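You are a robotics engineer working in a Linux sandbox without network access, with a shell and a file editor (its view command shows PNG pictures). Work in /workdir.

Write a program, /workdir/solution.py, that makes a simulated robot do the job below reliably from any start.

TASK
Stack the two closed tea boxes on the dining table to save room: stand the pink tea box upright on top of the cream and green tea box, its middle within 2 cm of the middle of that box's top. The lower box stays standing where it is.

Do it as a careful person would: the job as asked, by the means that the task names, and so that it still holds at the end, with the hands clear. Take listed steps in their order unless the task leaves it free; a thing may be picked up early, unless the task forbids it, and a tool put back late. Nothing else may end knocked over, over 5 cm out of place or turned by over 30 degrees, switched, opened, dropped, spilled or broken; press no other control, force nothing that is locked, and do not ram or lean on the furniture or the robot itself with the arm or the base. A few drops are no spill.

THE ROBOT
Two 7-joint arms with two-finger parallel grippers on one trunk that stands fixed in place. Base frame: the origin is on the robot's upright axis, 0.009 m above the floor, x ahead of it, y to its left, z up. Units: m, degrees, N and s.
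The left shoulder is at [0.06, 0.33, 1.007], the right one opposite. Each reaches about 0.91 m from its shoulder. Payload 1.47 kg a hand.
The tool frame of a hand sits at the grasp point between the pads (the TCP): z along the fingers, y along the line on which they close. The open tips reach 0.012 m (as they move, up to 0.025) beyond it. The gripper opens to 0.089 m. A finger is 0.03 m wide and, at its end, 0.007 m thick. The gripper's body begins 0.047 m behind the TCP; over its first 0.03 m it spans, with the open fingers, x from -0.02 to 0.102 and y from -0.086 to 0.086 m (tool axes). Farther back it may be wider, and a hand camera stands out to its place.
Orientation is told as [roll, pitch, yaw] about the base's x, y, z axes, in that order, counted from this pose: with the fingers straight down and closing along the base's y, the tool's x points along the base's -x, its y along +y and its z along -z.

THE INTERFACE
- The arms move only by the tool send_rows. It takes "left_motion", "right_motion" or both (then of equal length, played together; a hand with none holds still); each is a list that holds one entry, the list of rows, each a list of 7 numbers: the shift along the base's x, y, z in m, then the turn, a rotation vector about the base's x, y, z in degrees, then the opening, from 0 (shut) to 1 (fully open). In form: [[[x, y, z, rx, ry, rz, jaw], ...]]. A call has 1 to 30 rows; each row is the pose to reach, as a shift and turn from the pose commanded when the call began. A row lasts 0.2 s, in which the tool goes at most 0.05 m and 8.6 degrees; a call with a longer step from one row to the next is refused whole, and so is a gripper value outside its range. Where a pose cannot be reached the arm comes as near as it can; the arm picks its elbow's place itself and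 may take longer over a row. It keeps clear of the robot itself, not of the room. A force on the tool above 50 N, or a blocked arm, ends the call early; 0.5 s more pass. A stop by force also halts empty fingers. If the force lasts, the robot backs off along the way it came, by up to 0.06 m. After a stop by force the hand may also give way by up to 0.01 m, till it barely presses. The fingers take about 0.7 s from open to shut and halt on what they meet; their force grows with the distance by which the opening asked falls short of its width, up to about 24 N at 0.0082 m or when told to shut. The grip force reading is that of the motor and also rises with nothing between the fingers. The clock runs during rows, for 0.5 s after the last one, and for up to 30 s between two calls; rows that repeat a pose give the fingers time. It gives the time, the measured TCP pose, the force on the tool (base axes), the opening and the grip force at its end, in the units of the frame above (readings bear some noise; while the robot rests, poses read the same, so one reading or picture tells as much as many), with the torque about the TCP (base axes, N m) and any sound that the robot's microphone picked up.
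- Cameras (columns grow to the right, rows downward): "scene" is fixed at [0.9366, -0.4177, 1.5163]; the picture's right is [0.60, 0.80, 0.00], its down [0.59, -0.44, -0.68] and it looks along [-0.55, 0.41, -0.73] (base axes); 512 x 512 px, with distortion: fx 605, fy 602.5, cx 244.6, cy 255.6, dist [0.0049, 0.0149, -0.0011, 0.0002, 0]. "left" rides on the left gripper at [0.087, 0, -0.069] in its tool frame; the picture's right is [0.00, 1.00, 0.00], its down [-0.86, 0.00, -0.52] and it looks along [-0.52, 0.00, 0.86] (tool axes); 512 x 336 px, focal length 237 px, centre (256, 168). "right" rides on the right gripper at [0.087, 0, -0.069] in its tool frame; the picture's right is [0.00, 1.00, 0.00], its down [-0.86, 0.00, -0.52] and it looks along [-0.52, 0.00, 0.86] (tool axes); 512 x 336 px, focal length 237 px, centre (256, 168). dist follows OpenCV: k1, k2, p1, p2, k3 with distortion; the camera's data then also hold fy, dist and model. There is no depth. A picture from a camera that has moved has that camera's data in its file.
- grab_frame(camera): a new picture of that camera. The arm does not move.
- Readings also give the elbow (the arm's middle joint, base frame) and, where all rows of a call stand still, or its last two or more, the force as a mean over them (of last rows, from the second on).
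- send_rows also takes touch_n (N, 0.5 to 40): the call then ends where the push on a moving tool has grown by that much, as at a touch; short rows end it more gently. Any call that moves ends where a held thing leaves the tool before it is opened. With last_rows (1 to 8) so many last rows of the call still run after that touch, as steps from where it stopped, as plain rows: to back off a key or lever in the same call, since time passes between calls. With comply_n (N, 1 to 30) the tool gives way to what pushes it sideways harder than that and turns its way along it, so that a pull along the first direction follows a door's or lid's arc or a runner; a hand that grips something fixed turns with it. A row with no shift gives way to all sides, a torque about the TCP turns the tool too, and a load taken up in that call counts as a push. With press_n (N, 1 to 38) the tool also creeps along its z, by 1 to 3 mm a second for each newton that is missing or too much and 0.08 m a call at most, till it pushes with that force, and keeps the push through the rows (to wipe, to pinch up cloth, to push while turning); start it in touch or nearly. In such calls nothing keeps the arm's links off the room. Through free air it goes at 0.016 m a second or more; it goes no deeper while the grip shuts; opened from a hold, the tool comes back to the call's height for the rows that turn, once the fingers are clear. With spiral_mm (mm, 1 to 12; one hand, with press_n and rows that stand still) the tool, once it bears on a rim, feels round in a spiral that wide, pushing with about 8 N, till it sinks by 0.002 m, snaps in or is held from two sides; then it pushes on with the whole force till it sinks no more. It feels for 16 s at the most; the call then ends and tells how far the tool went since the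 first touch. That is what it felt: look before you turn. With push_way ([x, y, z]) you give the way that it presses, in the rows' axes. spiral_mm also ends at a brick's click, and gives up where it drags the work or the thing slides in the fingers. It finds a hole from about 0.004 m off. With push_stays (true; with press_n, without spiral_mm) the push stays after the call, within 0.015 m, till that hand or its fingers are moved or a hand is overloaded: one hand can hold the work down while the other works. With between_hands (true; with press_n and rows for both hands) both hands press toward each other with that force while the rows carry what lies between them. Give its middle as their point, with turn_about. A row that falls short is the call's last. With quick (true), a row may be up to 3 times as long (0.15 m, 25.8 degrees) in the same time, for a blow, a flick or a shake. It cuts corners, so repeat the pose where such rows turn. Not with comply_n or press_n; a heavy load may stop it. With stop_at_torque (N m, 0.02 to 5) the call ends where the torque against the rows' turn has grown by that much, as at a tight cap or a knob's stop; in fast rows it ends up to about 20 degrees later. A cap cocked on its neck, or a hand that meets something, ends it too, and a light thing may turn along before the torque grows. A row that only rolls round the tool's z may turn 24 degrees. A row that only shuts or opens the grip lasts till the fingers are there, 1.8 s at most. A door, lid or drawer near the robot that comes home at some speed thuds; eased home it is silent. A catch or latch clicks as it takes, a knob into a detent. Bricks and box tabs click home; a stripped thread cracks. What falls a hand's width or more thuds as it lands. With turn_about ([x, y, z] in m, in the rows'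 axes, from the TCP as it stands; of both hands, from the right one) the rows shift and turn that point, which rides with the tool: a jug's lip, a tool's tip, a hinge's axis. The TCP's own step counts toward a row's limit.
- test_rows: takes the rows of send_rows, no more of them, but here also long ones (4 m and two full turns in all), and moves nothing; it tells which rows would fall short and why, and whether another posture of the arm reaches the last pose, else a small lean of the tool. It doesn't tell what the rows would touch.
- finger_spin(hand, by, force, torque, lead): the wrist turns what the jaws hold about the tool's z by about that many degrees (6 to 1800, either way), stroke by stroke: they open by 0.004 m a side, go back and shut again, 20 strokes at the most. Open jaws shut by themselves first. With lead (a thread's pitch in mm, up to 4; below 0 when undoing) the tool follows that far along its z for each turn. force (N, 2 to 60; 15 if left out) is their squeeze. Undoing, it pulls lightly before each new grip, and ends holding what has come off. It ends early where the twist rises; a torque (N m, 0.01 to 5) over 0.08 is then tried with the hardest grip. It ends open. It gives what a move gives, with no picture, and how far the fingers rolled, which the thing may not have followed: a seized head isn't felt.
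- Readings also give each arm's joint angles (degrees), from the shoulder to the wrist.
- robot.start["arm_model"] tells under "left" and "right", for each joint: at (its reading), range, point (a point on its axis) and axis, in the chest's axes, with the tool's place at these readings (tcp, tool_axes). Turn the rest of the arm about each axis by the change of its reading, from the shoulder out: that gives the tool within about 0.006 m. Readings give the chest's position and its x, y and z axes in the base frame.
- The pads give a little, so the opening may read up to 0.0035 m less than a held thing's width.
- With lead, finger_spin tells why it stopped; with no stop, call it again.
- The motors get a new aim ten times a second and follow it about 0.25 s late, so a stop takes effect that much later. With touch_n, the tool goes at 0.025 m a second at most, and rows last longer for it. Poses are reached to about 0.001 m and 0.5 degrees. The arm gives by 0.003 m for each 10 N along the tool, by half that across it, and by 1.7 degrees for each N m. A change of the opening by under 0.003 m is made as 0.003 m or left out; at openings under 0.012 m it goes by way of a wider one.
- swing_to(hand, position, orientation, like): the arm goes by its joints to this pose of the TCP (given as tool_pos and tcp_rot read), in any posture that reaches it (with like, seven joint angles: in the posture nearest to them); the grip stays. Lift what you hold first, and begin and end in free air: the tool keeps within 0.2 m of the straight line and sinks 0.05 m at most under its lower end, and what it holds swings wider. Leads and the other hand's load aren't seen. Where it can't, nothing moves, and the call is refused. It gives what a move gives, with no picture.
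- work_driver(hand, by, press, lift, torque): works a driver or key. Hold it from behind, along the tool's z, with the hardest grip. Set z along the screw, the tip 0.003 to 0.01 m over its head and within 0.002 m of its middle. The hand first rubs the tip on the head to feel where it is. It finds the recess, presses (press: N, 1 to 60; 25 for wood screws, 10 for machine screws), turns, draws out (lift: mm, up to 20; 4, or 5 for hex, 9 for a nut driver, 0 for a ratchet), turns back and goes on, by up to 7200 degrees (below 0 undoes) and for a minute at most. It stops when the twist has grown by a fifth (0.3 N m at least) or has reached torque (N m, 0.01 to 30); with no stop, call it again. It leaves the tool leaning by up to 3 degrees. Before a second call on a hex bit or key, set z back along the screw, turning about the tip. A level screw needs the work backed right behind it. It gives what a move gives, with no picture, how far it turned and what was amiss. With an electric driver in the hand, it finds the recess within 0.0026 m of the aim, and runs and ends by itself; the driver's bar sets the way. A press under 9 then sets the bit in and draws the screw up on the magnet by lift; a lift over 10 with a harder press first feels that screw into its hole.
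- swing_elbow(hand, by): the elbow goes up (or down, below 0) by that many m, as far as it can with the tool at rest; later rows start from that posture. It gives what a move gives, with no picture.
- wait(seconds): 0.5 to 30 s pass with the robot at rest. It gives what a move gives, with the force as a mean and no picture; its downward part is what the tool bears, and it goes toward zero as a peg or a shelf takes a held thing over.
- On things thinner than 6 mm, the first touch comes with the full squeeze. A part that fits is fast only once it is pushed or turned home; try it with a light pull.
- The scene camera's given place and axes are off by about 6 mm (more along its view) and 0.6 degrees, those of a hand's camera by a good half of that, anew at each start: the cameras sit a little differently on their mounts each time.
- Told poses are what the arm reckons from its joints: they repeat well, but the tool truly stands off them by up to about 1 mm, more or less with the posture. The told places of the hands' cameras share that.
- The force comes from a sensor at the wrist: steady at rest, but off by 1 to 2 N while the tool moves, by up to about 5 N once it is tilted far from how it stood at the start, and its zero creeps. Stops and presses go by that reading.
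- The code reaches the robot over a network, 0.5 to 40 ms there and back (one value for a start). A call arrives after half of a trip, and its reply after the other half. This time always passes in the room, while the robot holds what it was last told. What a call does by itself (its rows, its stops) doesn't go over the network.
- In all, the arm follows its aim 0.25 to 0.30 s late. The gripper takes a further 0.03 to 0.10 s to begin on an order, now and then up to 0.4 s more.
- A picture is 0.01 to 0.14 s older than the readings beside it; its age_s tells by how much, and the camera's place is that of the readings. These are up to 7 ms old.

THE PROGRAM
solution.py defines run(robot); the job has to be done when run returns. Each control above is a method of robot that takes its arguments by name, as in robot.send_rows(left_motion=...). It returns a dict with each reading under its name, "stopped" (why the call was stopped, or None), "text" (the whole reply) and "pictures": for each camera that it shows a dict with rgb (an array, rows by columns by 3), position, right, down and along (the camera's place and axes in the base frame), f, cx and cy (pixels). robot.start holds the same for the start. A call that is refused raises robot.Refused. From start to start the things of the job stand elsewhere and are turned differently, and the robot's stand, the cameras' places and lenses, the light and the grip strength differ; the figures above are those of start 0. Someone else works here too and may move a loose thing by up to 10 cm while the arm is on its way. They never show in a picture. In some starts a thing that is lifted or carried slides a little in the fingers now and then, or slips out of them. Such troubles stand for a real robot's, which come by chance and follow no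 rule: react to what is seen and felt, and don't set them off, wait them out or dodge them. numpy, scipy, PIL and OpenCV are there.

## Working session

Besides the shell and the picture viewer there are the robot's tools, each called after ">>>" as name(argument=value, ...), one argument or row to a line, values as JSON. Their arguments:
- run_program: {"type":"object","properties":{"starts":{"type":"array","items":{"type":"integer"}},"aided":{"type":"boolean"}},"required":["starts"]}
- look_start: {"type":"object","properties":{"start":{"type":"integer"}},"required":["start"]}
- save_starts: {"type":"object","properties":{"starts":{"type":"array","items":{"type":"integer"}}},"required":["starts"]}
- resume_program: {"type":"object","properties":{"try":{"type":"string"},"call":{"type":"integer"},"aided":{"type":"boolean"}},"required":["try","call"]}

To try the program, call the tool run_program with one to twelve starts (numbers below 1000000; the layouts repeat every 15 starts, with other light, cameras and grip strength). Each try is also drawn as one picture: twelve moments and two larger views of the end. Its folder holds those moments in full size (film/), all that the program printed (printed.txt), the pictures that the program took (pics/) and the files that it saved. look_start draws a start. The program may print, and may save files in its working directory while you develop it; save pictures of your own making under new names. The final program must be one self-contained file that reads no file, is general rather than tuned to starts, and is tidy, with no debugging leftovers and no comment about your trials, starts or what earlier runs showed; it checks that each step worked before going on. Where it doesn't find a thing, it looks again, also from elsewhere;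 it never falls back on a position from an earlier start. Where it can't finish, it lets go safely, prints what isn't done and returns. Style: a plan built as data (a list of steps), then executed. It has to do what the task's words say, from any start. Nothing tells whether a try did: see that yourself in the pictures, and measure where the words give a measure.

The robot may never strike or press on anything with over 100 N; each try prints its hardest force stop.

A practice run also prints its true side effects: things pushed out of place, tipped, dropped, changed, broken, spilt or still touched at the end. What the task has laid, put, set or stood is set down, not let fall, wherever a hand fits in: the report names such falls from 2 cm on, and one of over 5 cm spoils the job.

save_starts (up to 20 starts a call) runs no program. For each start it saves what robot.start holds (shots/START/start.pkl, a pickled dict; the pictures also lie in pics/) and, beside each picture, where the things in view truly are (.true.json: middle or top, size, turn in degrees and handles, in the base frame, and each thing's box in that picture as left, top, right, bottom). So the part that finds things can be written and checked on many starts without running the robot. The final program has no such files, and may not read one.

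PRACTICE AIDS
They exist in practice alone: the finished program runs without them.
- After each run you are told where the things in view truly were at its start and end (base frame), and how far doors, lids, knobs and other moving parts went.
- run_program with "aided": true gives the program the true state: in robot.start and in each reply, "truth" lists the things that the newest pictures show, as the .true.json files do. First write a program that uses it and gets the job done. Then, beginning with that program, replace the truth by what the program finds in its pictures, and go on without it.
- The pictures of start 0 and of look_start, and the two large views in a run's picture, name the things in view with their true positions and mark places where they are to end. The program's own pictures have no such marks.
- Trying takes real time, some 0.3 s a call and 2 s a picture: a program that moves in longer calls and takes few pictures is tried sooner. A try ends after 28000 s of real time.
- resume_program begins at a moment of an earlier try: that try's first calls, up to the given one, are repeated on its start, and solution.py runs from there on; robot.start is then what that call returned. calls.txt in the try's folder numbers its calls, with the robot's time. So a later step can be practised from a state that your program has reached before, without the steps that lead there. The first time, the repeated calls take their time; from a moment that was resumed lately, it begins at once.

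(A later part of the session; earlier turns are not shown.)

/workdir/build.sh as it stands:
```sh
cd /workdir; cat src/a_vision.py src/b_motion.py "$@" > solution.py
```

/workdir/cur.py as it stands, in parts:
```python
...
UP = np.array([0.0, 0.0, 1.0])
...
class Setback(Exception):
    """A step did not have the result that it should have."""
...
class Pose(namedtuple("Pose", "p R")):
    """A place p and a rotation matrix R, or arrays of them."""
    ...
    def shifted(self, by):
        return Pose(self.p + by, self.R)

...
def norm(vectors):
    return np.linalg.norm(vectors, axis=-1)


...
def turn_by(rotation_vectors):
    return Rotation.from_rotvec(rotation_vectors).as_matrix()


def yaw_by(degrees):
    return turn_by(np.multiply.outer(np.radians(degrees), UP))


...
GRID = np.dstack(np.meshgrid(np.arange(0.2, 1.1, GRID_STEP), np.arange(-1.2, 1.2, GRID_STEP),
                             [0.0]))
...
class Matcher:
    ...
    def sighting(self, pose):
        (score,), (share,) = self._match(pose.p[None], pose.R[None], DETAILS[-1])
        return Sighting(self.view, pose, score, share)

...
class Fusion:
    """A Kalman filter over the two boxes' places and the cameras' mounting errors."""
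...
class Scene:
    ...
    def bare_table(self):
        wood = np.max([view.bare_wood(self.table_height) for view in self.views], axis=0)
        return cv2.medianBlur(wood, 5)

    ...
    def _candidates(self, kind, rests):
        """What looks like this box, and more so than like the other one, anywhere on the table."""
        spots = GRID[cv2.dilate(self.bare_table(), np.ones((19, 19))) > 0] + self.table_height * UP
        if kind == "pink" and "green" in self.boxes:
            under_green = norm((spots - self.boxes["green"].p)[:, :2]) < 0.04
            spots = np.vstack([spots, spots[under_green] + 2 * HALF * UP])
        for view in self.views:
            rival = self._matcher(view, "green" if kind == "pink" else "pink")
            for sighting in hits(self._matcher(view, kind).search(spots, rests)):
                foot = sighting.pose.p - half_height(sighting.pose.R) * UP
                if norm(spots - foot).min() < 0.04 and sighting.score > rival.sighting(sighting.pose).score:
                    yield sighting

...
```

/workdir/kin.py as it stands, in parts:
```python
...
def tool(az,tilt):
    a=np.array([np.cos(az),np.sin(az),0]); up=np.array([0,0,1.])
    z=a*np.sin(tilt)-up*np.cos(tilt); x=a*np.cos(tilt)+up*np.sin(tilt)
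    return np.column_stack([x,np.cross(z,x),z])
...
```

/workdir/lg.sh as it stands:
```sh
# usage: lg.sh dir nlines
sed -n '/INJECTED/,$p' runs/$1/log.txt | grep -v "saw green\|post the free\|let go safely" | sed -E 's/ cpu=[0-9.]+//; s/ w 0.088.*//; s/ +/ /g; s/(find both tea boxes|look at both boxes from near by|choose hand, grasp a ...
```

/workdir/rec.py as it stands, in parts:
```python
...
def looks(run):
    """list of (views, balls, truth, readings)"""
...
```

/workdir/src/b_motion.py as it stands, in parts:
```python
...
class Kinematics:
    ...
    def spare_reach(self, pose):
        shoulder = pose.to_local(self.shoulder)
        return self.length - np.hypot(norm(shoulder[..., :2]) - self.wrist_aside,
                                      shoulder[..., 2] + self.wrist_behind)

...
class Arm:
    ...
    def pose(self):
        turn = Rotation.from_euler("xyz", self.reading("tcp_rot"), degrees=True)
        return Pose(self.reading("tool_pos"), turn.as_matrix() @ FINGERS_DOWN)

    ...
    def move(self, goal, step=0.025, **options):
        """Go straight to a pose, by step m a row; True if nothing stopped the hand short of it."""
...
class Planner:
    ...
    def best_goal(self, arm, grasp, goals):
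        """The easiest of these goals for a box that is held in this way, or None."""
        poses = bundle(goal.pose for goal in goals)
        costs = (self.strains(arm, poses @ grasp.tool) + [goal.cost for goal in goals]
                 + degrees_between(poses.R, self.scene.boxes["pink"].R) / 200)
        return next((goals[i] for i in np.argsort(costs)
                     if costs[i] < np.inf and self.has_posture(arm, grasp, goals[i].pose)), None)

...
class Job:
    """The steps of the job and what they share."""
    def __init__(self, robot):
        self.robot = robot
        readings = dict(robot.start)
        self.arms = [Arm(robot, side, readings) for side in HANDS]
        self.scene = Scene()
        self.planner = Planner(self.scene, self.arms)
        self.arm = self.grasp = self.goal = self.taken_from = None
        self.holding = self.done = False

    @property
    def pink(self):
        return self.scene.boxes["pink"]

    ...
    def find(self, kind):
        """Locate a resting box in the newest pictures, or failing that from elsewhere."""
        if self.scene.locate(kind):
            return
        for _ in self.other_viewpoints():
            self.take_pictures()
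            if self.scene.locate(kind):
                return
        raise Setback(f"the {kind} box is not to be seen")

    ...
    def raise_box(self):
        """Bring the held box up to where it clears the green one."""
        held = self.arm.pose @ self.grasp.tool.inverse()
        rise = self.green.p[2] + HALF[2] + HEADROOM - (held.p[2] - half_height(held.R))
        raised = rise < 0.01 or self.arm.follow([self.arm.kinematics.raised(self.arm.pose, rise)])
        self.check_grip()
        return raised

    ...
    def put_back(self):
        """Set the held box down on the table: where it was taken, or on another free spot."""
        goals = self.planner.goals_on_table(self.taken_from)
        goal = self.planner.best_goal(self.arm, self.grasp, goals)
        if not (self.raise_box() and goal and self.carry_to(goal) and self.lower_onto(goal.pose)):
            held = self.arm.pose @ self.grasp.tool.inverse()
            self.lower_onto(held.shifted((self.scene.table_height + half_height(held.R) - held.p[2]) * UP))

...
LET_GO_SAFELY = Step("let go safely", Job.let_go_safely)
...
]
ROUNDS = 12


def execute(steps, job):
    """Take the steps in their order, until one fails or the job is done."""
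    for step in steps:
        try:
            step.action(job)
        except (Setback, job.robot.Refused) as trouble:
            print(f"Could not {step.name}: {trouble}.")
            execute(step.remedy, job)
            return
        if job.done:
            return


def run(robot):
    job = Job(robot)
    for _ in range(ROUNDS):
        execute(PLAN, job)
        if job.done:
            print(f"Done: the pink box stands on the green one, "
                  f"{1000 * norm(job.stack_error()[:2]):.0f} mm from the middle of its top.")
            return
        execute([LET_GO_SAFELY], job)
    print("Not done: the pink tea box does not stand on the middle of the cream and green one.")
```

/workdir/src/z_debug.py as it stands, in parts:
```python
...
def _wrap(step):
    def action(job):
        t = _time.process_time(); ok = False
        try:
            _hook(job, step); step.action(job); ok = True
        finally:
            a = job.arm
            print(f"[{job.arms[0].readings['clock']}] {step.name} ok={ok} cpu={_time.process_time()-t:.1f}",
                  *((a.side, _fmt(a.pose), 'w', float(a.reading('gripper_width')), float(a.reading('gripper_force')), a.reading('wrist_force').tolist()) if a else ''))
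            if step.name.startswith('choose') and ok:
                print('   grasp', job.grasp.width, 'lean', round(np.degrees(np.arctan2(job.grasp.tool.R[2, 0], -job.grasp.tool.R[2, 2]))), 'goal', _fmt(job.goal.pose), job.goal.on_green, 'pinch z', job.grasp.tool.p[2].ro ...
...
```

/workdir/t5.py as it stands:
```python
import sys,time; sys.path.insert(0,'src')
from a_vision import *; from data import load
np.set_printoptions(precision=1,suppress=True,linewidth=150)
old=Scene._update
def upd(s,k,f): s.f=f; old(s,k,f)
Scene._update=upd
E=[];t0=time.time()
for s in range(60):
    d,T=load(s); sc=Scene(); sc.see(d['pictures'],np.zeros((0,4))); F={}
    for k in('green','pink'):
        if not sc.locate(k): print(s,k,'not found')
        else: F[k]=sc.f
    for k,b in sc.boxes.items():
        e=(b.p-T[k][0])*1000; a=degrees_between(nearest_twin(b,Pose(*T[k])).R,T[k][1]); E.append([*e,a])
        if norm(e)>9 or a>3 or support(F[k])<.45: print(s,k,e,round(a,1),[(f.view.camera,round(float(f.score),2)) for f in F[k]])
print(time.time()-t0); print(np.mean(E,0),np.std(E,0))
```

>>> run_program(
  starts=[17,20,23,26,27,28,29,30,31,33],
  aided=true,
)

```text
start 17: the program ran to its end; ended at 64 s after 63 calls; force stops 0; side effects: none; picture: runs/018_start17/film.png
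truly, at the start (base frame, m): lotus tea box middle [0.714, -0.185, 0.785], turned -16.0 degrees; jasmine tea box middle [0.832, 0.023, 0.785], turned 143.0 degrees
truly, at the end (base frame, m): lotus tea box middle [0.833, 0.023, 0.895], turned -38.0 degrees; jasmine tea box middle [0.832, 0.023, 0.785], turned 143.0 degrees; chilli salt jar lid middle [0.918, -0.167, 0.814], turned -142.0 degrees; chilli salt jar middle [0.918, -0.167, 0.774], turned -142.0 degrees; wiping cloth middle [1.0, 0.098, 0.733], its own corners [[0.991, 0.241, 0.733], [0.86, 0.094, 0.733], [1.008, -0.039, 0.733], [1.139, 0.109, 0.733]], 100% lying open; celadon tea cup middle [0.999, -0.255, 0.753], turned -142.0 degrees; celadon tea cup middle [0.944, -0.299, 0.753], turned -142.0 degrees; tissue packet middle [0.791, -0.33, 0.75], turned -52.0 degrees
Could not carry the pink box over its goal: the pink box is not in the fingers.
Done: the pink box stands on the green one, 1 mm from the middle of its top.

start 20: the program ran to its end; ended at 94 s after 90 calls; force stops 0; side effects: none; picture: runs/018_start20/film.png
truly, at the start (base frame, m): lotus tea box middle [0.708, 0.06, 0.801], turned 157.0 degrees; jasmine tea box middle [0.634, -0.014, 0.801], turned -139.0 degrees
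truly, at the end (base frame, m): lotus tea box middle [0.635, -0.012, 0.911], turned 41.0 degrees; jasmine tea box middle [0.635, -0.014, 0.801], turned -139.0 degrees; chilli salt jar lid middle [0.913, -0.016, 0.83], turned -136.0 degrees; tissue packet middle [0.805, -0.191, 0.766], turned -46.0 degrees; chilli salt jar middle [0.913, -0.016, 0.79], turned -136.0 degrees
Could not lift the pink box: the pink box is not to be seen in the fingers.
Could not carry the pink box over its goal: the pink box is not in the fingers.
Done: the pink box stands on the green one, 2 mm from the middle of its top.

start 23: the program ran to its end; ended at 392 s after 323 calls; force stops 0; side effects: lotus box tipped; lotus box on the floor; lotus box was dropped, not set down; picture: runs/018_start23/film.png
truly, at the start (base frame, m): lotus tea box middle [0.515, -0.016, 0.788], turned 127.0 degrees; jasmine tea box middle [0.671, 0.085, 0.788], turned 121.0 degrees
truly, at the end (base frame, m): lotus tea box middle [0.2, 0.233, 0.02], turned -166.0 degrees; jasmine tea box middle [0.671, 0.085, 0.788], turned 121.0 degrees
Could not carry the pink box over its goal: the pink box is not in the fingers.
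Could not find both tea boxes: the pink box is not to be seen.
Could not find both tea boxes: the pink box is not to be seen.
Could not find both tea boxes: the pink box is not to be seen.
Could not find both tea boxes: the pink box is not to be seen.
Could not find both tea boxes: the pink box is not to be seen.
Could not find both tea boxes: the pink box is not to be seen.
Could not find both tea boxes: the pink box is not to be seen.
Could not find both tea boxes: the pink box is not to be seen.
Could not find both tea boxes: the pink box is not to be seen.
Could not find both tea boxes: the pink box is not to be seen.
Could not find both tea boxes: the pink box is not to be seen.
Not done: the pink tea box does not stand on the middle of the cream and green one.

start 26: the program ran to its end; ended at 68 s after 63 calls; force stops 0; side effects: none; picture: runs/018_start26/film.png
truly, at the start (base frame, m): lotus tea box middle [0.661, -0.262, 0.795], turned -73.0 degrees; jasmine tea box middle [0.749, -0.027, 0.795], turned -55.0 degrees
truly, at the end (base frame, m): lotus tea box middle [0.75, -0.026, 0.905], turned -116.0 degrees; jasmine tea box middle [0.748, -0.026, 0.795], turned -55.0 degrees; chilli salt jar lid middle [0.936, -0.175, 0.824], turned -142.0 degrees; chilli salt jar middle [0.936, -0.175, 0.784], turned -142.0 degrees
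Could not carry the pink box over its goal: the pink box is not in the fingers.
Done: the pink box stands on the green one, 4 mm from the middle of its top.

start 27: the program ran to its end; ended at 60 s after 62 calls; force stops 0; side effects: none; picture: runs/018_start27/film.png
truly, at the start (base frame, m): lotus tea box middle [0.572, -0.077, 0.803], turned 49.0 degrees; jasmine tea box middle [0.757, 0.025, 0.803], turned 30.0 degrees
truly, at the end (base frame, m): lotus tea box middle [0.758, 0.024, 0.913], turned 29.0 degrees; jasmine tea box middle [0.758, 0.025, 0.803], turned 31.0 degrees; chilli salt jar lid middle [0.918, -0.087, 0.831], turned -142.0 degrees; chilli salt jar middle [0.918, -0.087, 0.792], turned -142.0 degrees; tissue packet middle [0.791, -0.25, 0.768], turned -52.0 degrees; celadon tea cup middle [0.944, -0.218, 0.77], turned -142.0 degrees; celadon tea cup middle [0.999, -0.175, 0.77], turned -142.0 degrees; wiping cloth middle [1.001, 0.178, 0.751], its own corners [[0.991, 0.321, 0.751], [0.86, 0.174, 0.751], [1.008, 0.041, 0.751], [1.139, 0.188, 0.751]], 100% lying open
Could not carry the pink box over its goal: the pink box is not in the fingers.
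Done: the pink box stands on the green one, 1 mm from the middle of its top.

start 28: the program ran to its end; ended at 61 s after 62 calls; force stops 0; side effects: none; picture: runs/018_start28/film.png
truly, at the start (base frame, m): lotus tea box middle [0.621, 0.141, 0.804], turned 44.0 degrees; jasmine tea box middle [0.691, 0.223, 0.804], turned 147.0 degrees
truly, at the end (base frame, m): lotus tea box middle [0.692, 0.224, 0.914], turned 148.0 degrees; jasmine tea box middle [0.691, 0.223, 0.804], turned 147.0 degrees; chilli salt jar lid middle [0.938, 0.108, 0.833], turned -129.0 degrees; chilli salt jar middle [0.938, 0.108, 0.793], turned -129.0 degrees; wiping cloth middle [0.96, 0.385, 0.752], its own corners [[0.919, 0.522, 0.752], [0.824, 0.35, 0.752], [0.998, 0.253, 0.752], [1.093, 0.426, 0.752]], 100% lying open
Could not carry the pink box over its goal: the pink box is not in the fingers.
Done: the pink box stands on the green one, 1 mm from the middle of its top.

start 29: the program ran to its end; ended at 318 s after 192 calls; force stops 0; side effects: lotus box on the floor; lotus box was dropped, not set down; picture: runs/018_start29/film.png
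truly, at the start (base frame, m): lotus tea box middle [0.749, 0.19, 0.798], turned 34.0 degrees; jasmine tea box middle [0.66, -0.089, 0.798], turned 109.0 degrees
truly, at the end (base frame, m): lotus tea box middle [0.792, 0.208, 0.058], turned 157.0 degrees; jasmine tea box middle [0.66, -0.089, 0.798], turned 109.0 degrees
Could not carry the pink box over its goal: the pink box is not in the fingers.
Could not look at both boxes from near by: a box is not where it was seen before.
Could not look at both boxes from near by: a box is not where it was seen before.
Could not look at both boxes from near by: a box is not where it was seen before.
Could not look at both boxes from near by: a box is not where it was seen before.
Could not look at both boxes from near by: a box is not where it was seen before.
Could not choose hand, grasp and goal: no grasp within reach leads to the stack.
Could not choose where to drag the pink box: the pink box can't be dragged to a better place.
Could not choose hand, grasp and goal: no grasp within reach leads to the stack.
Could not choose where to drag the pink box: the pink box can't be dragged to a better place.
Could not look at both boxes from near by: a box is not where it was seen before.
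Could not look at both boxes from near by: a box is not where it was seen before.
Could not look at both boxes from near by: a box is not where it was seen before.
Could not find both tea boxes: the pink box is not to be seen.
Not done: the pink tea box does not stand on the middle of the cream and green one.

start 30: the program ran to its end; ended at 65 s after 63 calls; force stops 0; side effects: none; picture: runs/018_start30/film.png
truly, at the start (base frame, m): lotus tea box middle [0.618, -0.166, 0.787], turned 120.0 degrees; jasmine tea box middle [0.761, -0.08, 0.787], turned -96.0 degrees
truly, at the end (base frame, m): lotus tea box middle [0.762, -0.081, 0.897], turned 84.0 degrees; jasmine tea box middle [0.761, -0.08, 0.787], turned -96.0 degrees; chilli salt jar lid middle [0.931, -0.098, 0.815], turned -141.0 degrees; chilli salt jar middle [0.931, -0.098, 0.776], turned -141.0 degrees; tissue packet middle [0.809, -0.263, 0.752], turned -51.0 degrees; celadon tea cup middle [0.961, -0.228, 0.754], turned -141.0 degrees; celadon tea cup middle [1.015, -0.184, 0.754], turned -141.0 degrees; celadon tea cup middle [1.006, -0.282, 0.754], turned -141.0 degrees
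Could not carry the pink box over its goal: the pink box is not in the fingers.
Done: the pink box stands on the green one, 2 mm from the middle of its top.

start 31: the program ran to its end; ended at 71 s after 63 calls; force stops 0; side effects: none; picture: runs/018_start31/film.png
truly, at the start (base frame, m): lotus tea box middle [0.644, 0.012, 0.8], turned 102.0 degrees; jasmine tea box middle [0.799, 0.001, 0.8], turned 120.0 degrees
truly, at the end (base frame, m): lotus tea box middle [0.799, 0.0, 0.91], turned -60.0 degrees; jasmine tea box middle [0.799, 0.0, 0.8], turned 120.0 degrees; chilli salt jar lid middle [0.905, 0.016, 0.828], turned -135.0 degrees; chilli salt jar middle [0.905, 0.016, 0.789], turned -135.0 degrees; tissue packet middle [0.799, -0.161, 0.765], turned -45.0 degrees; celadon tea cup middle [0.947, -0.112, 0.767], turned -135.0 degrees; celadon tea cup middle [0.997, -0.062, 0.767], turned -135.0 degrees; celadon tea cup middle [0.997, -0.161, 0.767], turned -135.0 degrees; celadon tea cup middle [1.046, -0.112, 0.767], turned -135.0 degrees
Could not carry the pink box over its goal: the pink box is not in the fingers.
Done: the pink box stands on the green one, 1 mm from the middle of its top.

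start 33: the program ran to its end; ended at 74 s after 80 calls; force stops 0; side effects: none; picture: runs/018_start33/film.png
truly, at the start (base frame, m): lotus tea box middle [0.666, 0.102, 0.802], turned 170.0 degrees; jasmine tea box middle [0.806, 0.152, 0.802], turned -52.0 degrees
truly, at the end (base frame, m): lotus tea box middle [0.807, 0.151, 0.912], turned 126.0 degrees; jasmine tea box middle [0.806, 0.152, 0.802], turned -52.0 degrees; chilli salt jar lid middle [0.917, 0.042, 0.831], turned -132.0 degrees; chilli salt jar middle [0.917, 0.042, 0.791], turned -132.0 degrees; wiping cloth middle [0.954, 0.317, 0.75], its own corners [[0.92, 0.456, 0.75], [0.816, 0.289, 0.75], [0.984, 0.184, 0.75], [1.088, 0.351, 0.75]], 100% lying open; celadon tea cup middle [1.012, -0.031, 0.77], turned -132.0 degrees; celadon tea cup middle [0.965, -0.083, 0.77], turned -132.0 degrees; tissue packet middle [0.819, -0.14, 0.767], turned -42.0 degrees
Could not lift the pink box: the pink box is not in the fingers.
Could not carry the pink box over its goal: the pink box is not in the fingers.
Done: the pink box stands on the green one, 1 mm from the middle of its top.
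```

```bash
cd /workdir && sh lg.sh 018_start29 200 | grep "saw pink\|INJ\| ! "; echo; grep -n -B3 -A6 "not to be seen" runs/018_start20/log.txt | sed -E 's/ +/ /g' | cut -c1-180; python3 - <<'E'
from rec import *
for r in ('018_start23','018_start29'):
    j,L=looks(r); print([ (l[2].get('pink') or {}).get('centre') for l in L[:9]])
E
```

```text
INJECTED DROP
 saw pink [0.4792 0.2226 0.8096] rpy [-102.6 -68.7 153.4] l0.67 ERR [-312.8 14.6 751.6] tilt 0 yaw 157.0
 saw pink [0.4794 0.222 0.809 ] rpy [-102.7 -68.2 153.6] l0.69 ERR [-312.6 14. 751. ] tilt 0 yaw 157.0
 saw pink [0.4798 0.2218 0.8077] rpy [-103.6 -68.3 154.2] l0.67 ERR [-312.2 13.8 749.7] tilt 0 yaw 157.0
 saw pink [0.4797 0.2219 0.8075] rpy [-103.9 -68.3 154.4] l0.68 ERR [-312.3 13.9 749.5] tilt 0 yaw 157.0
 saw pink [0.4796 0.222 0.8077] rpy [-103.6 -68.3 154.3] l0.68 ERR [-312.4 14. 749.7] tilt 0 yaw 157.0
 saw pink [0.8679 1.1913 0.762 ] rpy [-89.2 13.1 72.9] r0.64 ERR [ 75.9 983.3 704. ] tilt 0 yaw 157.0
 saw pink [0.8684 1.1906 0.7617] rpy [-89.1 13.1 73.3] r0.50 ERR [ 76.4 982.6 703.7] tilt 0 yaw 157.0
 saw pink [0.4792 0.2214 0.8111] rpy [-96.6 -69.2 148.3] l0.68 ERR [-312.8 13.4 753.1] tilt 0 yaw 157.0
 saw pink [0.4786 0.221 0.8106] rpy [-95.1 -69.1 146.2] l0.68 ERR [-313.4 13. 752.6] tilt 0 yaw 157.0
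 saw pink [0.4795 0.2211 0.809 ] rpy [-98.1 -69. 149.1] l0.68 ERR [-312.5 13.1 751. ] tilt 0 yaw 157.0

13-[17.5] grip the pink box ok=True cpu=0.0 right [0.7057 0.0569 0.8331] rpy [-179.9 -19.8 67.8] w 0.0667 10.0 [-0.3, -0.4, 2.3]
14- held False [0.7052 0.0577 0.9462] rpy [ -0.4 0.2 -22.2] s0.24 l-0.15 r0.06 slid [0. 0. 0.] 0.0 ERR [ -0.8 -1.3 145.2] tilt 0 yaw 158.0
15-[21.0] lift the pink box ok=False cpu=0.4 right [0.7042 0.0551 0.983 ] rpy [-179.8 -19.6 67.7] w 0.0623 0.1 [-0.1, -0.2, 0.1]
16:Could not lift the pink box: the pink box is not to be seen in the fingers.
17-[24.2] let go safely ok=True cpu=0.0 right [0.6643 0.0243 1.0988] rpy [-179.8 -19.6 67.7] w 0.0887 0.1 [-0.5, 0.1, 0.4]
18- saw green [ 0.6332 -0.0138 0.7977] rpy [ 0. 0. 40.7] s0.70 l0.77 r0.83 ERR [-0.8 0.2 -3.3] tilt 0 yaw -139.0
19- saw pink [0.7047 0.0588 0.7969] rpy [ 0. 0. -22.2] l0.83 s0.92 r0.96 ERR [-1.3 -0.2 -4.1] tilt 0 yaw 158.0
20-[24.2] find both tea boxes ok=True cpu=1.1 right [0.6643 0.0243 1.0988] rpy [-179.8 -19.6 67.7] w 0.0887 0.1 [-0.5, 0.1, 0.4]
21-[24.2] choose hand, grasp and goal ok=True cpu=0.7 left [0.3496 0.3778 1.113 ] rpy [179.9 32.5 136.9] w 0.0887 0.0 [0.4, -0.2, -0.3]
22- grasp 0.07 lean 20 goal [ 0.6332 -0.0138 0.9077] rpy [ 0. 0. 40.7] True pinch z 0.036
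[[0.515, -0.016, 0.788], [0.515, -0.016, 0.788], [0.515, -0.016, 0.788], [0.514, -0.017, 0.938], [0.2, 0.233, 0.02], None, [0.2, 0.233, 0.02], [0.2, 0.233, 0.02], [0.2, 0.233, 0.02]]
[[0.749, 0.19, 0.798], [0.749, 0.19, 0.798], [0.749, 0.19, 0.798], [0.749, 0.19, 0.947], [0.792, 0.208, 0.058], [0.792, 0.208, 0.058], [0.792, 0.208, 0.058], [0.792, 0.208, 0.058], [0.792, 0.208, 0.058]]
```

```bash
cd /workdir && python3 - <<'E'
b=open('src/a_vision.py').read()
def rep(x,y,n=1):
    global b
    assert b.count(x)==1,x
    b=b.replace(x,y)
rep('''        spots = GRID[cv2.dilate(self.bare_table(), np.ones((19, 19))) > 0] + self.table_height * UP
''','''        table = cv2.erode(cv2.dilate(self.bare_table(), np.ones((27, 27))), np.ones((19, 19)))
        spots = GRID[table > 0] + self.table_height * UP
''')
rep('''                if norm(spots - foot).min() < 0.04 and sighting.score > rival.sighting(sighting.pose).score:
''','''                if (norm(spots - foot).min() < 0.035
                        and sighting.score > rival.sighting(sighting.pose).score):
''')
open('src/a_vision.py','w').write(b)
b=open('src/b_motion.py').read()
rep('''        self.holding = self.done = False
''','''        self.holding = self.done = False
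        self.vain_searches = 0
''')
rep('''        raise Setback(f"the {kind} box is not to be seen")''','''        self.vain_searches += 1
        raise Setback(f"the {kind} box is not to be seen")''')
rep('''        execute([LET_GO_SAFELY], job)
    print(''','''        execute([LET_GO_SAFELY], job)
        if job.vain_searches >= VAIN_SEARCHES:
            break
    print(''')
rep('ROUNDS = 12\n','ROUNDS, VAIN_SEARCHES = 12, 3   # after so many the job is given up\n')
rep('''        except (Setback, job.robot.Refused) as trouble:
''','''        except Exception as trouble:   # whatever it was, the hand still has to let go safely
''')
rep('''        goal = self.planner.best_goal(self.arm, self.grasp, goals)
        if not (self.raise_box()''','''        goal = goals and self.planner.best_goal(self.arm, self.grasp, goals)
        if not (self.raise_box()''')
open('src/b_motion.py','w').write(b)
b=open('src/z_debug.py').read()
rep('''        finally:
            a = job.arm''','''        except Exception as e:
            if not isinstance(e, Setback):
                import traceback; print('Could CRASH', traceback.format_exc().replace('\\n', ' | '))
            raise
        finally:
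            a = job.arm''')
open('src/z_debug.py','w').write(b)
E
cat > src/x_move.py <<'E'

_state = {}
def _shift(job, k, d, yaw):
    s = job.scene; b = s.boxes[k]; s.boxes[k] = Pose(b.p + d, yaw_by(yaw) @ b.R); s.fusion.state[Fusion.SLOTS[k]] += d
    s.turns_seen[k] = [(yaw_by(yaw) @ R, w) for R, w in s.turns_seen[k]]
    if k == 'green': job.goal = job.goal._replace(pose=job.goal.pose.shifted(d))
def _hook(job, step):
    if step.action is Job.choose_move and 'rng' not in _state:
        _state['rng'] = np.random.default_rng(int(abs(job.pink.p[0]) * 1e7) % 100000)
        _state['green'] = [Job.carry, Job.set_down][_state['rng'].integers(2)]
    if step.action in _state or 'rng' not in _state: return
    rng, a = _state['rng'], job.arm
    def pick(tool, box, other):
        for _ in range(200):
            d = yaw_by(rng.uniform(0, 360))[:, 0] * rng.uniform(0.025, 0.1)
            if a.kinematics.spare_reach(tool.shifted(d + 0.04 * UP)) > 0.02 and (other is None or norm((box.p + d - other.p)[:2]) > 0.13): return d
        return 0 * d
    if step.action is Job.reach_round_pink:
        _state[step.action] = 1; d = pick(job.pink @ job.grasp.tool, job.pink, job.green)
        _shift(job, 'pink', d, rng.uniform(-20, 20)); print('Could INJECTED pink', d)
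    if step.action is Job.grip:
        _state[step.action] = 1; t = a.pose; _state['nominal'] = job.grasp
        sw = rng.uniform(-14, 14); d = 0.008 * UP + rng.uniform(-.008, .008) * np.cross(UP, t.R[:, 1])
        a.move(Pose(t.p + d, turn_by(np.radians(sw) * t.R[:, 1]) @ t.R)); print('Could INJECTED slide', d, round(sw))
    if step.action is _state['green']:
        _state[step.action] = 1; d = pick(job.goal.pose @ job.grasp.tool, job.green, None)
        if step.action is Job.set_down: a.move(a.pose.shifted(d))
        _shift(job, 'green', d, rng.uniform(-20, 20)); print('Could INJECTED green', step.name, d)
E
cat src/a_vision.py src/b_motion.py > cur.py; sh build.sh src/z_debug.py src/x_move.py; python3 t5.py | grep -v "^[0-9]* \(green\|pink\) \["
```

```text
134.41495037078857
[ 2.3 -0.8 -2.2  0.6] [3.3 2.5 3.5 0.4]
```

>>> run_program(
  starts=[32,34,35,36,37,38,39,40],
  aided=true,
)

```text
start 32: the program ran to its end; ended at 96 s after 90 calls; force stops 0; side effects: none; picture: runs/019_start32/film.png
truly, at the start (base frame, m): lotus tea box middle [0.714, -0.185, 0.795], turned -16.0 degrees; jasmine tea box middle [0.832, 0.023, 0.795], turned 143.0 degrees
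truly, at the end (base frame, m): lotus tea box middle [0.833, 0.025, 0.905], turned -38.0 degrees; jasmine tea box middle [0.833, 0.023, 0.795], turned 143.0 degrees; chilli salt jar lid middle [0.918, -0.167, 0.823], turned -142.0 degrees; chilli salt jar middle [0.918, -0.167, 0.784], turned -142.0 degrees; wiping cloth middle [1.0, 0.098, 0.743], its own corners [[0.991, 0.241, 0.743], [0.86, 0.094, 0.743], [1.008, -0.039, 0.743], [1.139, 0.109, 0.743]], 100% lying open
Could INJECTED pink [-0.0414 -0.0709  0.    ]
Could not reach round the pink box: the pink box is not between the fingers.
Could INJECTED slide [-0.0037  0.001   0.008 ] 8
Could INJECTED green carry the pink box over its goal [-0.0162  0.0495  0.    ]
Could not carry the pink box over its goal: the hand did not get over the goal.
Done: the pink box stands on the green one, 2 mm from the middle of its top.

start 34: the program ran to its end; ended at 57 s after 69 calls; force stops 0; side effects: none; picture: runs/019_start34/film.png
truly, at the start (base frame, m): lotus tea box middle [0.804, -0.166, 0.796], turned -138.0 degrees; jasmine tea box middle [0.628, -0.149, 0.796], turned -178.0 degrees
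truly, at the end (base frame, m): lotus tea box middle [0.628, -0.15, 0.906], turned -178.0 degrees; jasmine tea box middle [0.627, -0.15, 0.796], turned -178.0 degrees; tissue packet middle [0.816, -0.286, 0.761], turned -49.0 degrees; chilli salt jar lid middle [0.934, -0.118, 0.825], turned -139.0 degrees; chilli salt jar middle [0.934, -0.118, 0.785], turned -139.0 degrees
Could INJECTED pink [ 0.032  -0.0739  0.    ]
Could not reach round the pink box: the hand was stopped on its way down.
Could not look at both boxes from near by: a box is not where it was seen before.
Could INJECTED slide [-0.0052 -0.0046  0.008 ] -5
Could INJECTED green set the pink box down [0.0322 0.0177 0.    ]
Done: the pink box stands on the green one, 3 mm from the middle of its top.

start 35: the program ran to its end; ended at 190 s after 151 calls; force stops 0; side effects: lotus box tipped; lotus box on the floor; picture: runs/019_start35/film.png
truly, at the start (base frame, m): lotus tea box middle [0.708, 0.06, 0.794], turned 157.0 degrees; jasmine tea box middle [0.634, -0.014, 0.794], turned -139.0 degrees
truly, at the end (base frame, m): lotus tea box middle [0.475, 0.23, 0.034], turned -100.0 degrees; jasmine tea box middle [0.634, -0.014, 0.794], turned -139.0 degrees
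Could INJECTED pink [-0.0461  0.0834  0.    ]
Could not reach round the pink box: the pink box is not between the fingers.
Could INJECTED slide [-0.0017 -0.0041  0.008 ] -8
Could not lift the pink box: the pink box is not in the fingers.
Could not lift the pink box: the pink box is not in the fingers.
Could not lift the pink box: the pink box is not in the fingers.
Could not find both tea boxes: the pink box is not to be seen.
Could not find both tea boxes: the pink box is not to be seen.
Could not find both tea boxes: the pink box is not to be seen.
Not done: the pink tea box does not stand on the middle of the cream and green one.

start 36: the program ran to its end; ended at 76 s after 76 calls; force stops 0; side effects: none; picture: runs/019_start36/film.png
truly, at the start (base frame, m): lotus tea box middle [0.572, -0.068, 0.788], turned -107.0 degrees; jasmine tea box middle [0.722, -0.133, 0.788], turned -41.0 degrees
truly, at the end (base frame, m): lotus tea box middle [0.728, -0.142, 0.898], turned -144.0 degrees; jasmine tea box middle [0.726, -0.14, 0.788], turned -39.0 degrees; chilli salt jar lid middle [0.95, -0.084, 0.816], turned -137.0 degrees; tissue packet middle [0.837, -0.257, 0.753], turned -47.0 degrees; chilli salt jar middle [0.95, -0.084, 0.777], turned -137.0 degrees; celadon tea cup middle [0.987, -0.213, 0.755], turned -137.0 degrees; celadon tea cup middle [1.039, -0.166, 0.755], turned -137.0 degrees
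Could INJECTED pink [-0.0098 -0.0727  0.    ]
Could not reach round the pink box: the pink box is not between the fingers.
Could INJECTED slide [-0.0014 -0.0045  0.008 ] -3
Could INJECTED green carry the pink box over its goal [-0.0267  0.0828  0.    ]
Could not carry the pink box over its goal: the pink box is not in the fingers.
Done: the pink box stands on the green one, 2 mm from the middle of its top.

start 37: the program ran to its end; ended at 68 s after 73 calls; force stops 0; side effects: none; picture: runs/019_start37/film.png
truly, at the start (base frame, m): lotus tea box middle [0.564, 0.417, 0.785], turned -108.0 degrees; jasmine tea box middle [0.501, 0.716, 0.785], turned 174.0 degrees; chilli salt jar lid middle [0.599, 0.687, 0.814], turned -85.0 degrees; chilli salt jar middle [0.599, 0.687, 0.774], turned -85.0 degrees
truly, at the end (base frame, m): lotus tea box middle [0.502, 0.716, 0.895], turned 173.0 degrees; jasmine tea box middle [0.501, 0.716, 0.785], turned 174.0 degrees; chilli salt jar lid middle [0.599, 0.687, 0.814], turned -85.0 degrees; chilli salt jar middle [0.599, 0.687, 0.774], turned -85.0 degrees; wiping cloth middle [0.422, 0.901, 0.733], its own corners [[0.297, 0.971, 0.733], [0.349, 0.782, 0.733], [0.541, 0.833, 0.733], [0.489, 1.023, 0.733]], 100% lying open; celadon tea cup middle [0.718, 0.707, 0.753], turned -85.0 degrees; celadon tea cup middle [0.724, 0.637, 0.753], turned -85.0 degrees; banana middle [0.666, 0.929, 0.748]; tissue packet middle [0.666, 0.492, 0.75], turned 5.0 degrees; celadon tea cup middle [0.787, 0.713, 0.753], turned -85.0 degrees; celadon tea cup middle [0.793, 0.643, 0.753], turned -85.0 degrees
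Could INJECTED pink [-0.0668  0.0114  0.    ]
Could not reach round the pink box: the hand was stopped on its way down.
Could INJECTED slide [0.0018 0.0054 0.008 ] 13
Could INJECTED green carry the pink box over its goal [0.0327 0.0084 0.    ]
Could not carry the pink box over its goal: the pink box is not in the fingers.
Done: the pink box stands on the green one, 1 mm from the middle of its top.

start 38: the program ran to its end; ended at 57 s after 65 calls; force stops 0; side effects: none; picture: runs/019_start38/film.png
truly, at the start (base frame, m): lotus tea box middle [0.515, -0.016, 0.795], turned 127.0 degrees; jasmine tea box middle [0.671, 0.085, 0.795], turned 121.0 degrees
truly, at the end (base frame, m): lotus tea box middle [0.668, 0.087, 0.905], turned 120.0 degrees; jasmine tea box middle [0.668, 0.082, 0.795], turned 121.0 degrees; chilli salt jar lid middle [0.883, 0.001, 0.823], turned -132.0 degrees; chilli salt jar middle [0.883, 0.001, 0.784], turned -132.0 degrees; tissue packet middle [0.786, -0.181, 0.76], turned -42.0 degrees; wiping cloth middle [0.92, 0.276, 0.743], its own corners [[0.886, 0.416, 0.743], [0.782, 0.249, 0.743], [0.95, 0.143, 0.743], [1.054, 0.31, 0.743]], 100% lying open
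Could INJECTED pink [-0.0169  0.0247  0.    ]
Could not reach round the pink box: the pink box is not between the fingers.
Could INJECTED slide [-0.0022  0.003   0.008 ] -5
Could INJECTED green set the pink box down [0.0088 0.0274 0.    ]
Done: the pink box stands on the green one, 2 mm from the middle of its top.

start 39: the program ran to its end; ended at 50 s after 54 calls; force stops 0; side effects: none; picture: runs/019_start39/film.png
truly, at the start (base frame, m): lotus tea box middle [0.827, -0.041, 0.788], turned 7.0 degrees; jasmine tea box middle [0.766, -0.151, 0.788], turned -24.0 degrees
truly, at the end (base frame, m): lotus tea box middle [0.768, -0.15, 0.898], turned -24.0 degrees; jasmine tea box middle [0.766, -0.151, 0.788], turned -24.0 degrees; chilli salt jar lid middle [0.953, -0.058, 0.816], turned -136.0 degrees; tissue packet middle [0.843, -0.233, 0.753], turned -46.0 degrees; chilli salt jar middle [0.953, -0.058, 0.777], turned -136.0 degrees; celadon tea cup middle [0.992, -0.186, 0.755], turned -136.0 degrees; toothpick box middle [0.897, -0.402, 0.768], turned -116.0 degrees; celadon tea cup middle [1.043, -0.138, 0.755], turned -136.0 degrees; celadon tea cup middle [1.041, -0.237, 0.755], turned -136.0 degrees
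Could INJECTED pink [-0.0427  0.019   0.    ]
Could not reach round the pink box: the hand was stopped on its way down.
Could INJECTED slide [-0.0036 -0.0005  0.008 ] 2
Could INJECTED green carry the pink box over its goal [-0.0456 -0.0367  0.    ]
Done: the pink box stands on the green one, 1 mm from the middle of its top.

start 40: the program ran to its end; ended at 59 s after 70 calls; force stops 0; side effects: none; picture: runs/019_start40/film.png
truly, at the start (base frame, m): lotus tea box middle [0.561, 0.007, 0.79], turned -87.0 degrees; jasmine tea box middle [0.685, 0.052, 0.79], turned -103.0 degrees
truly, at the end (base frame, m): lotus tea box middle [0.686, 0.052, 0.9], turned -104.0 degrees; jasmine tea box middle [0.685, 0.052, 0.79], turned -103.0 degrees; chilli salt jar lid middle [0.874, 0.0, 0.819], turned -132.0 degrees; chilli salt jar middle [0.874, 0.0, 0.779], turned -132.0 degrees; tissue packet middle [0.776, -0.181, 0.755], turned -42.0 degrees; celadon tea cup middle [0.922, -0.125, 0.758], turned -132.0 degrees; celadon tea cup middle [0.97, -0.073, 0.758], turned -132.0 degrees
Could INJECTED pink [-0.0178 -0.0333  0.    ]
Could not reach round the pink box: the pink box is not between the fingers.
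Could INJECTED slide [-0.0001  0.0017  0.008 ] 0
Could INJECTED green set the pink box down [ 0.0572 -0.0256  0.    ]
Done: the pink box stands on the green one, 0 mm from the middle of its top.
```

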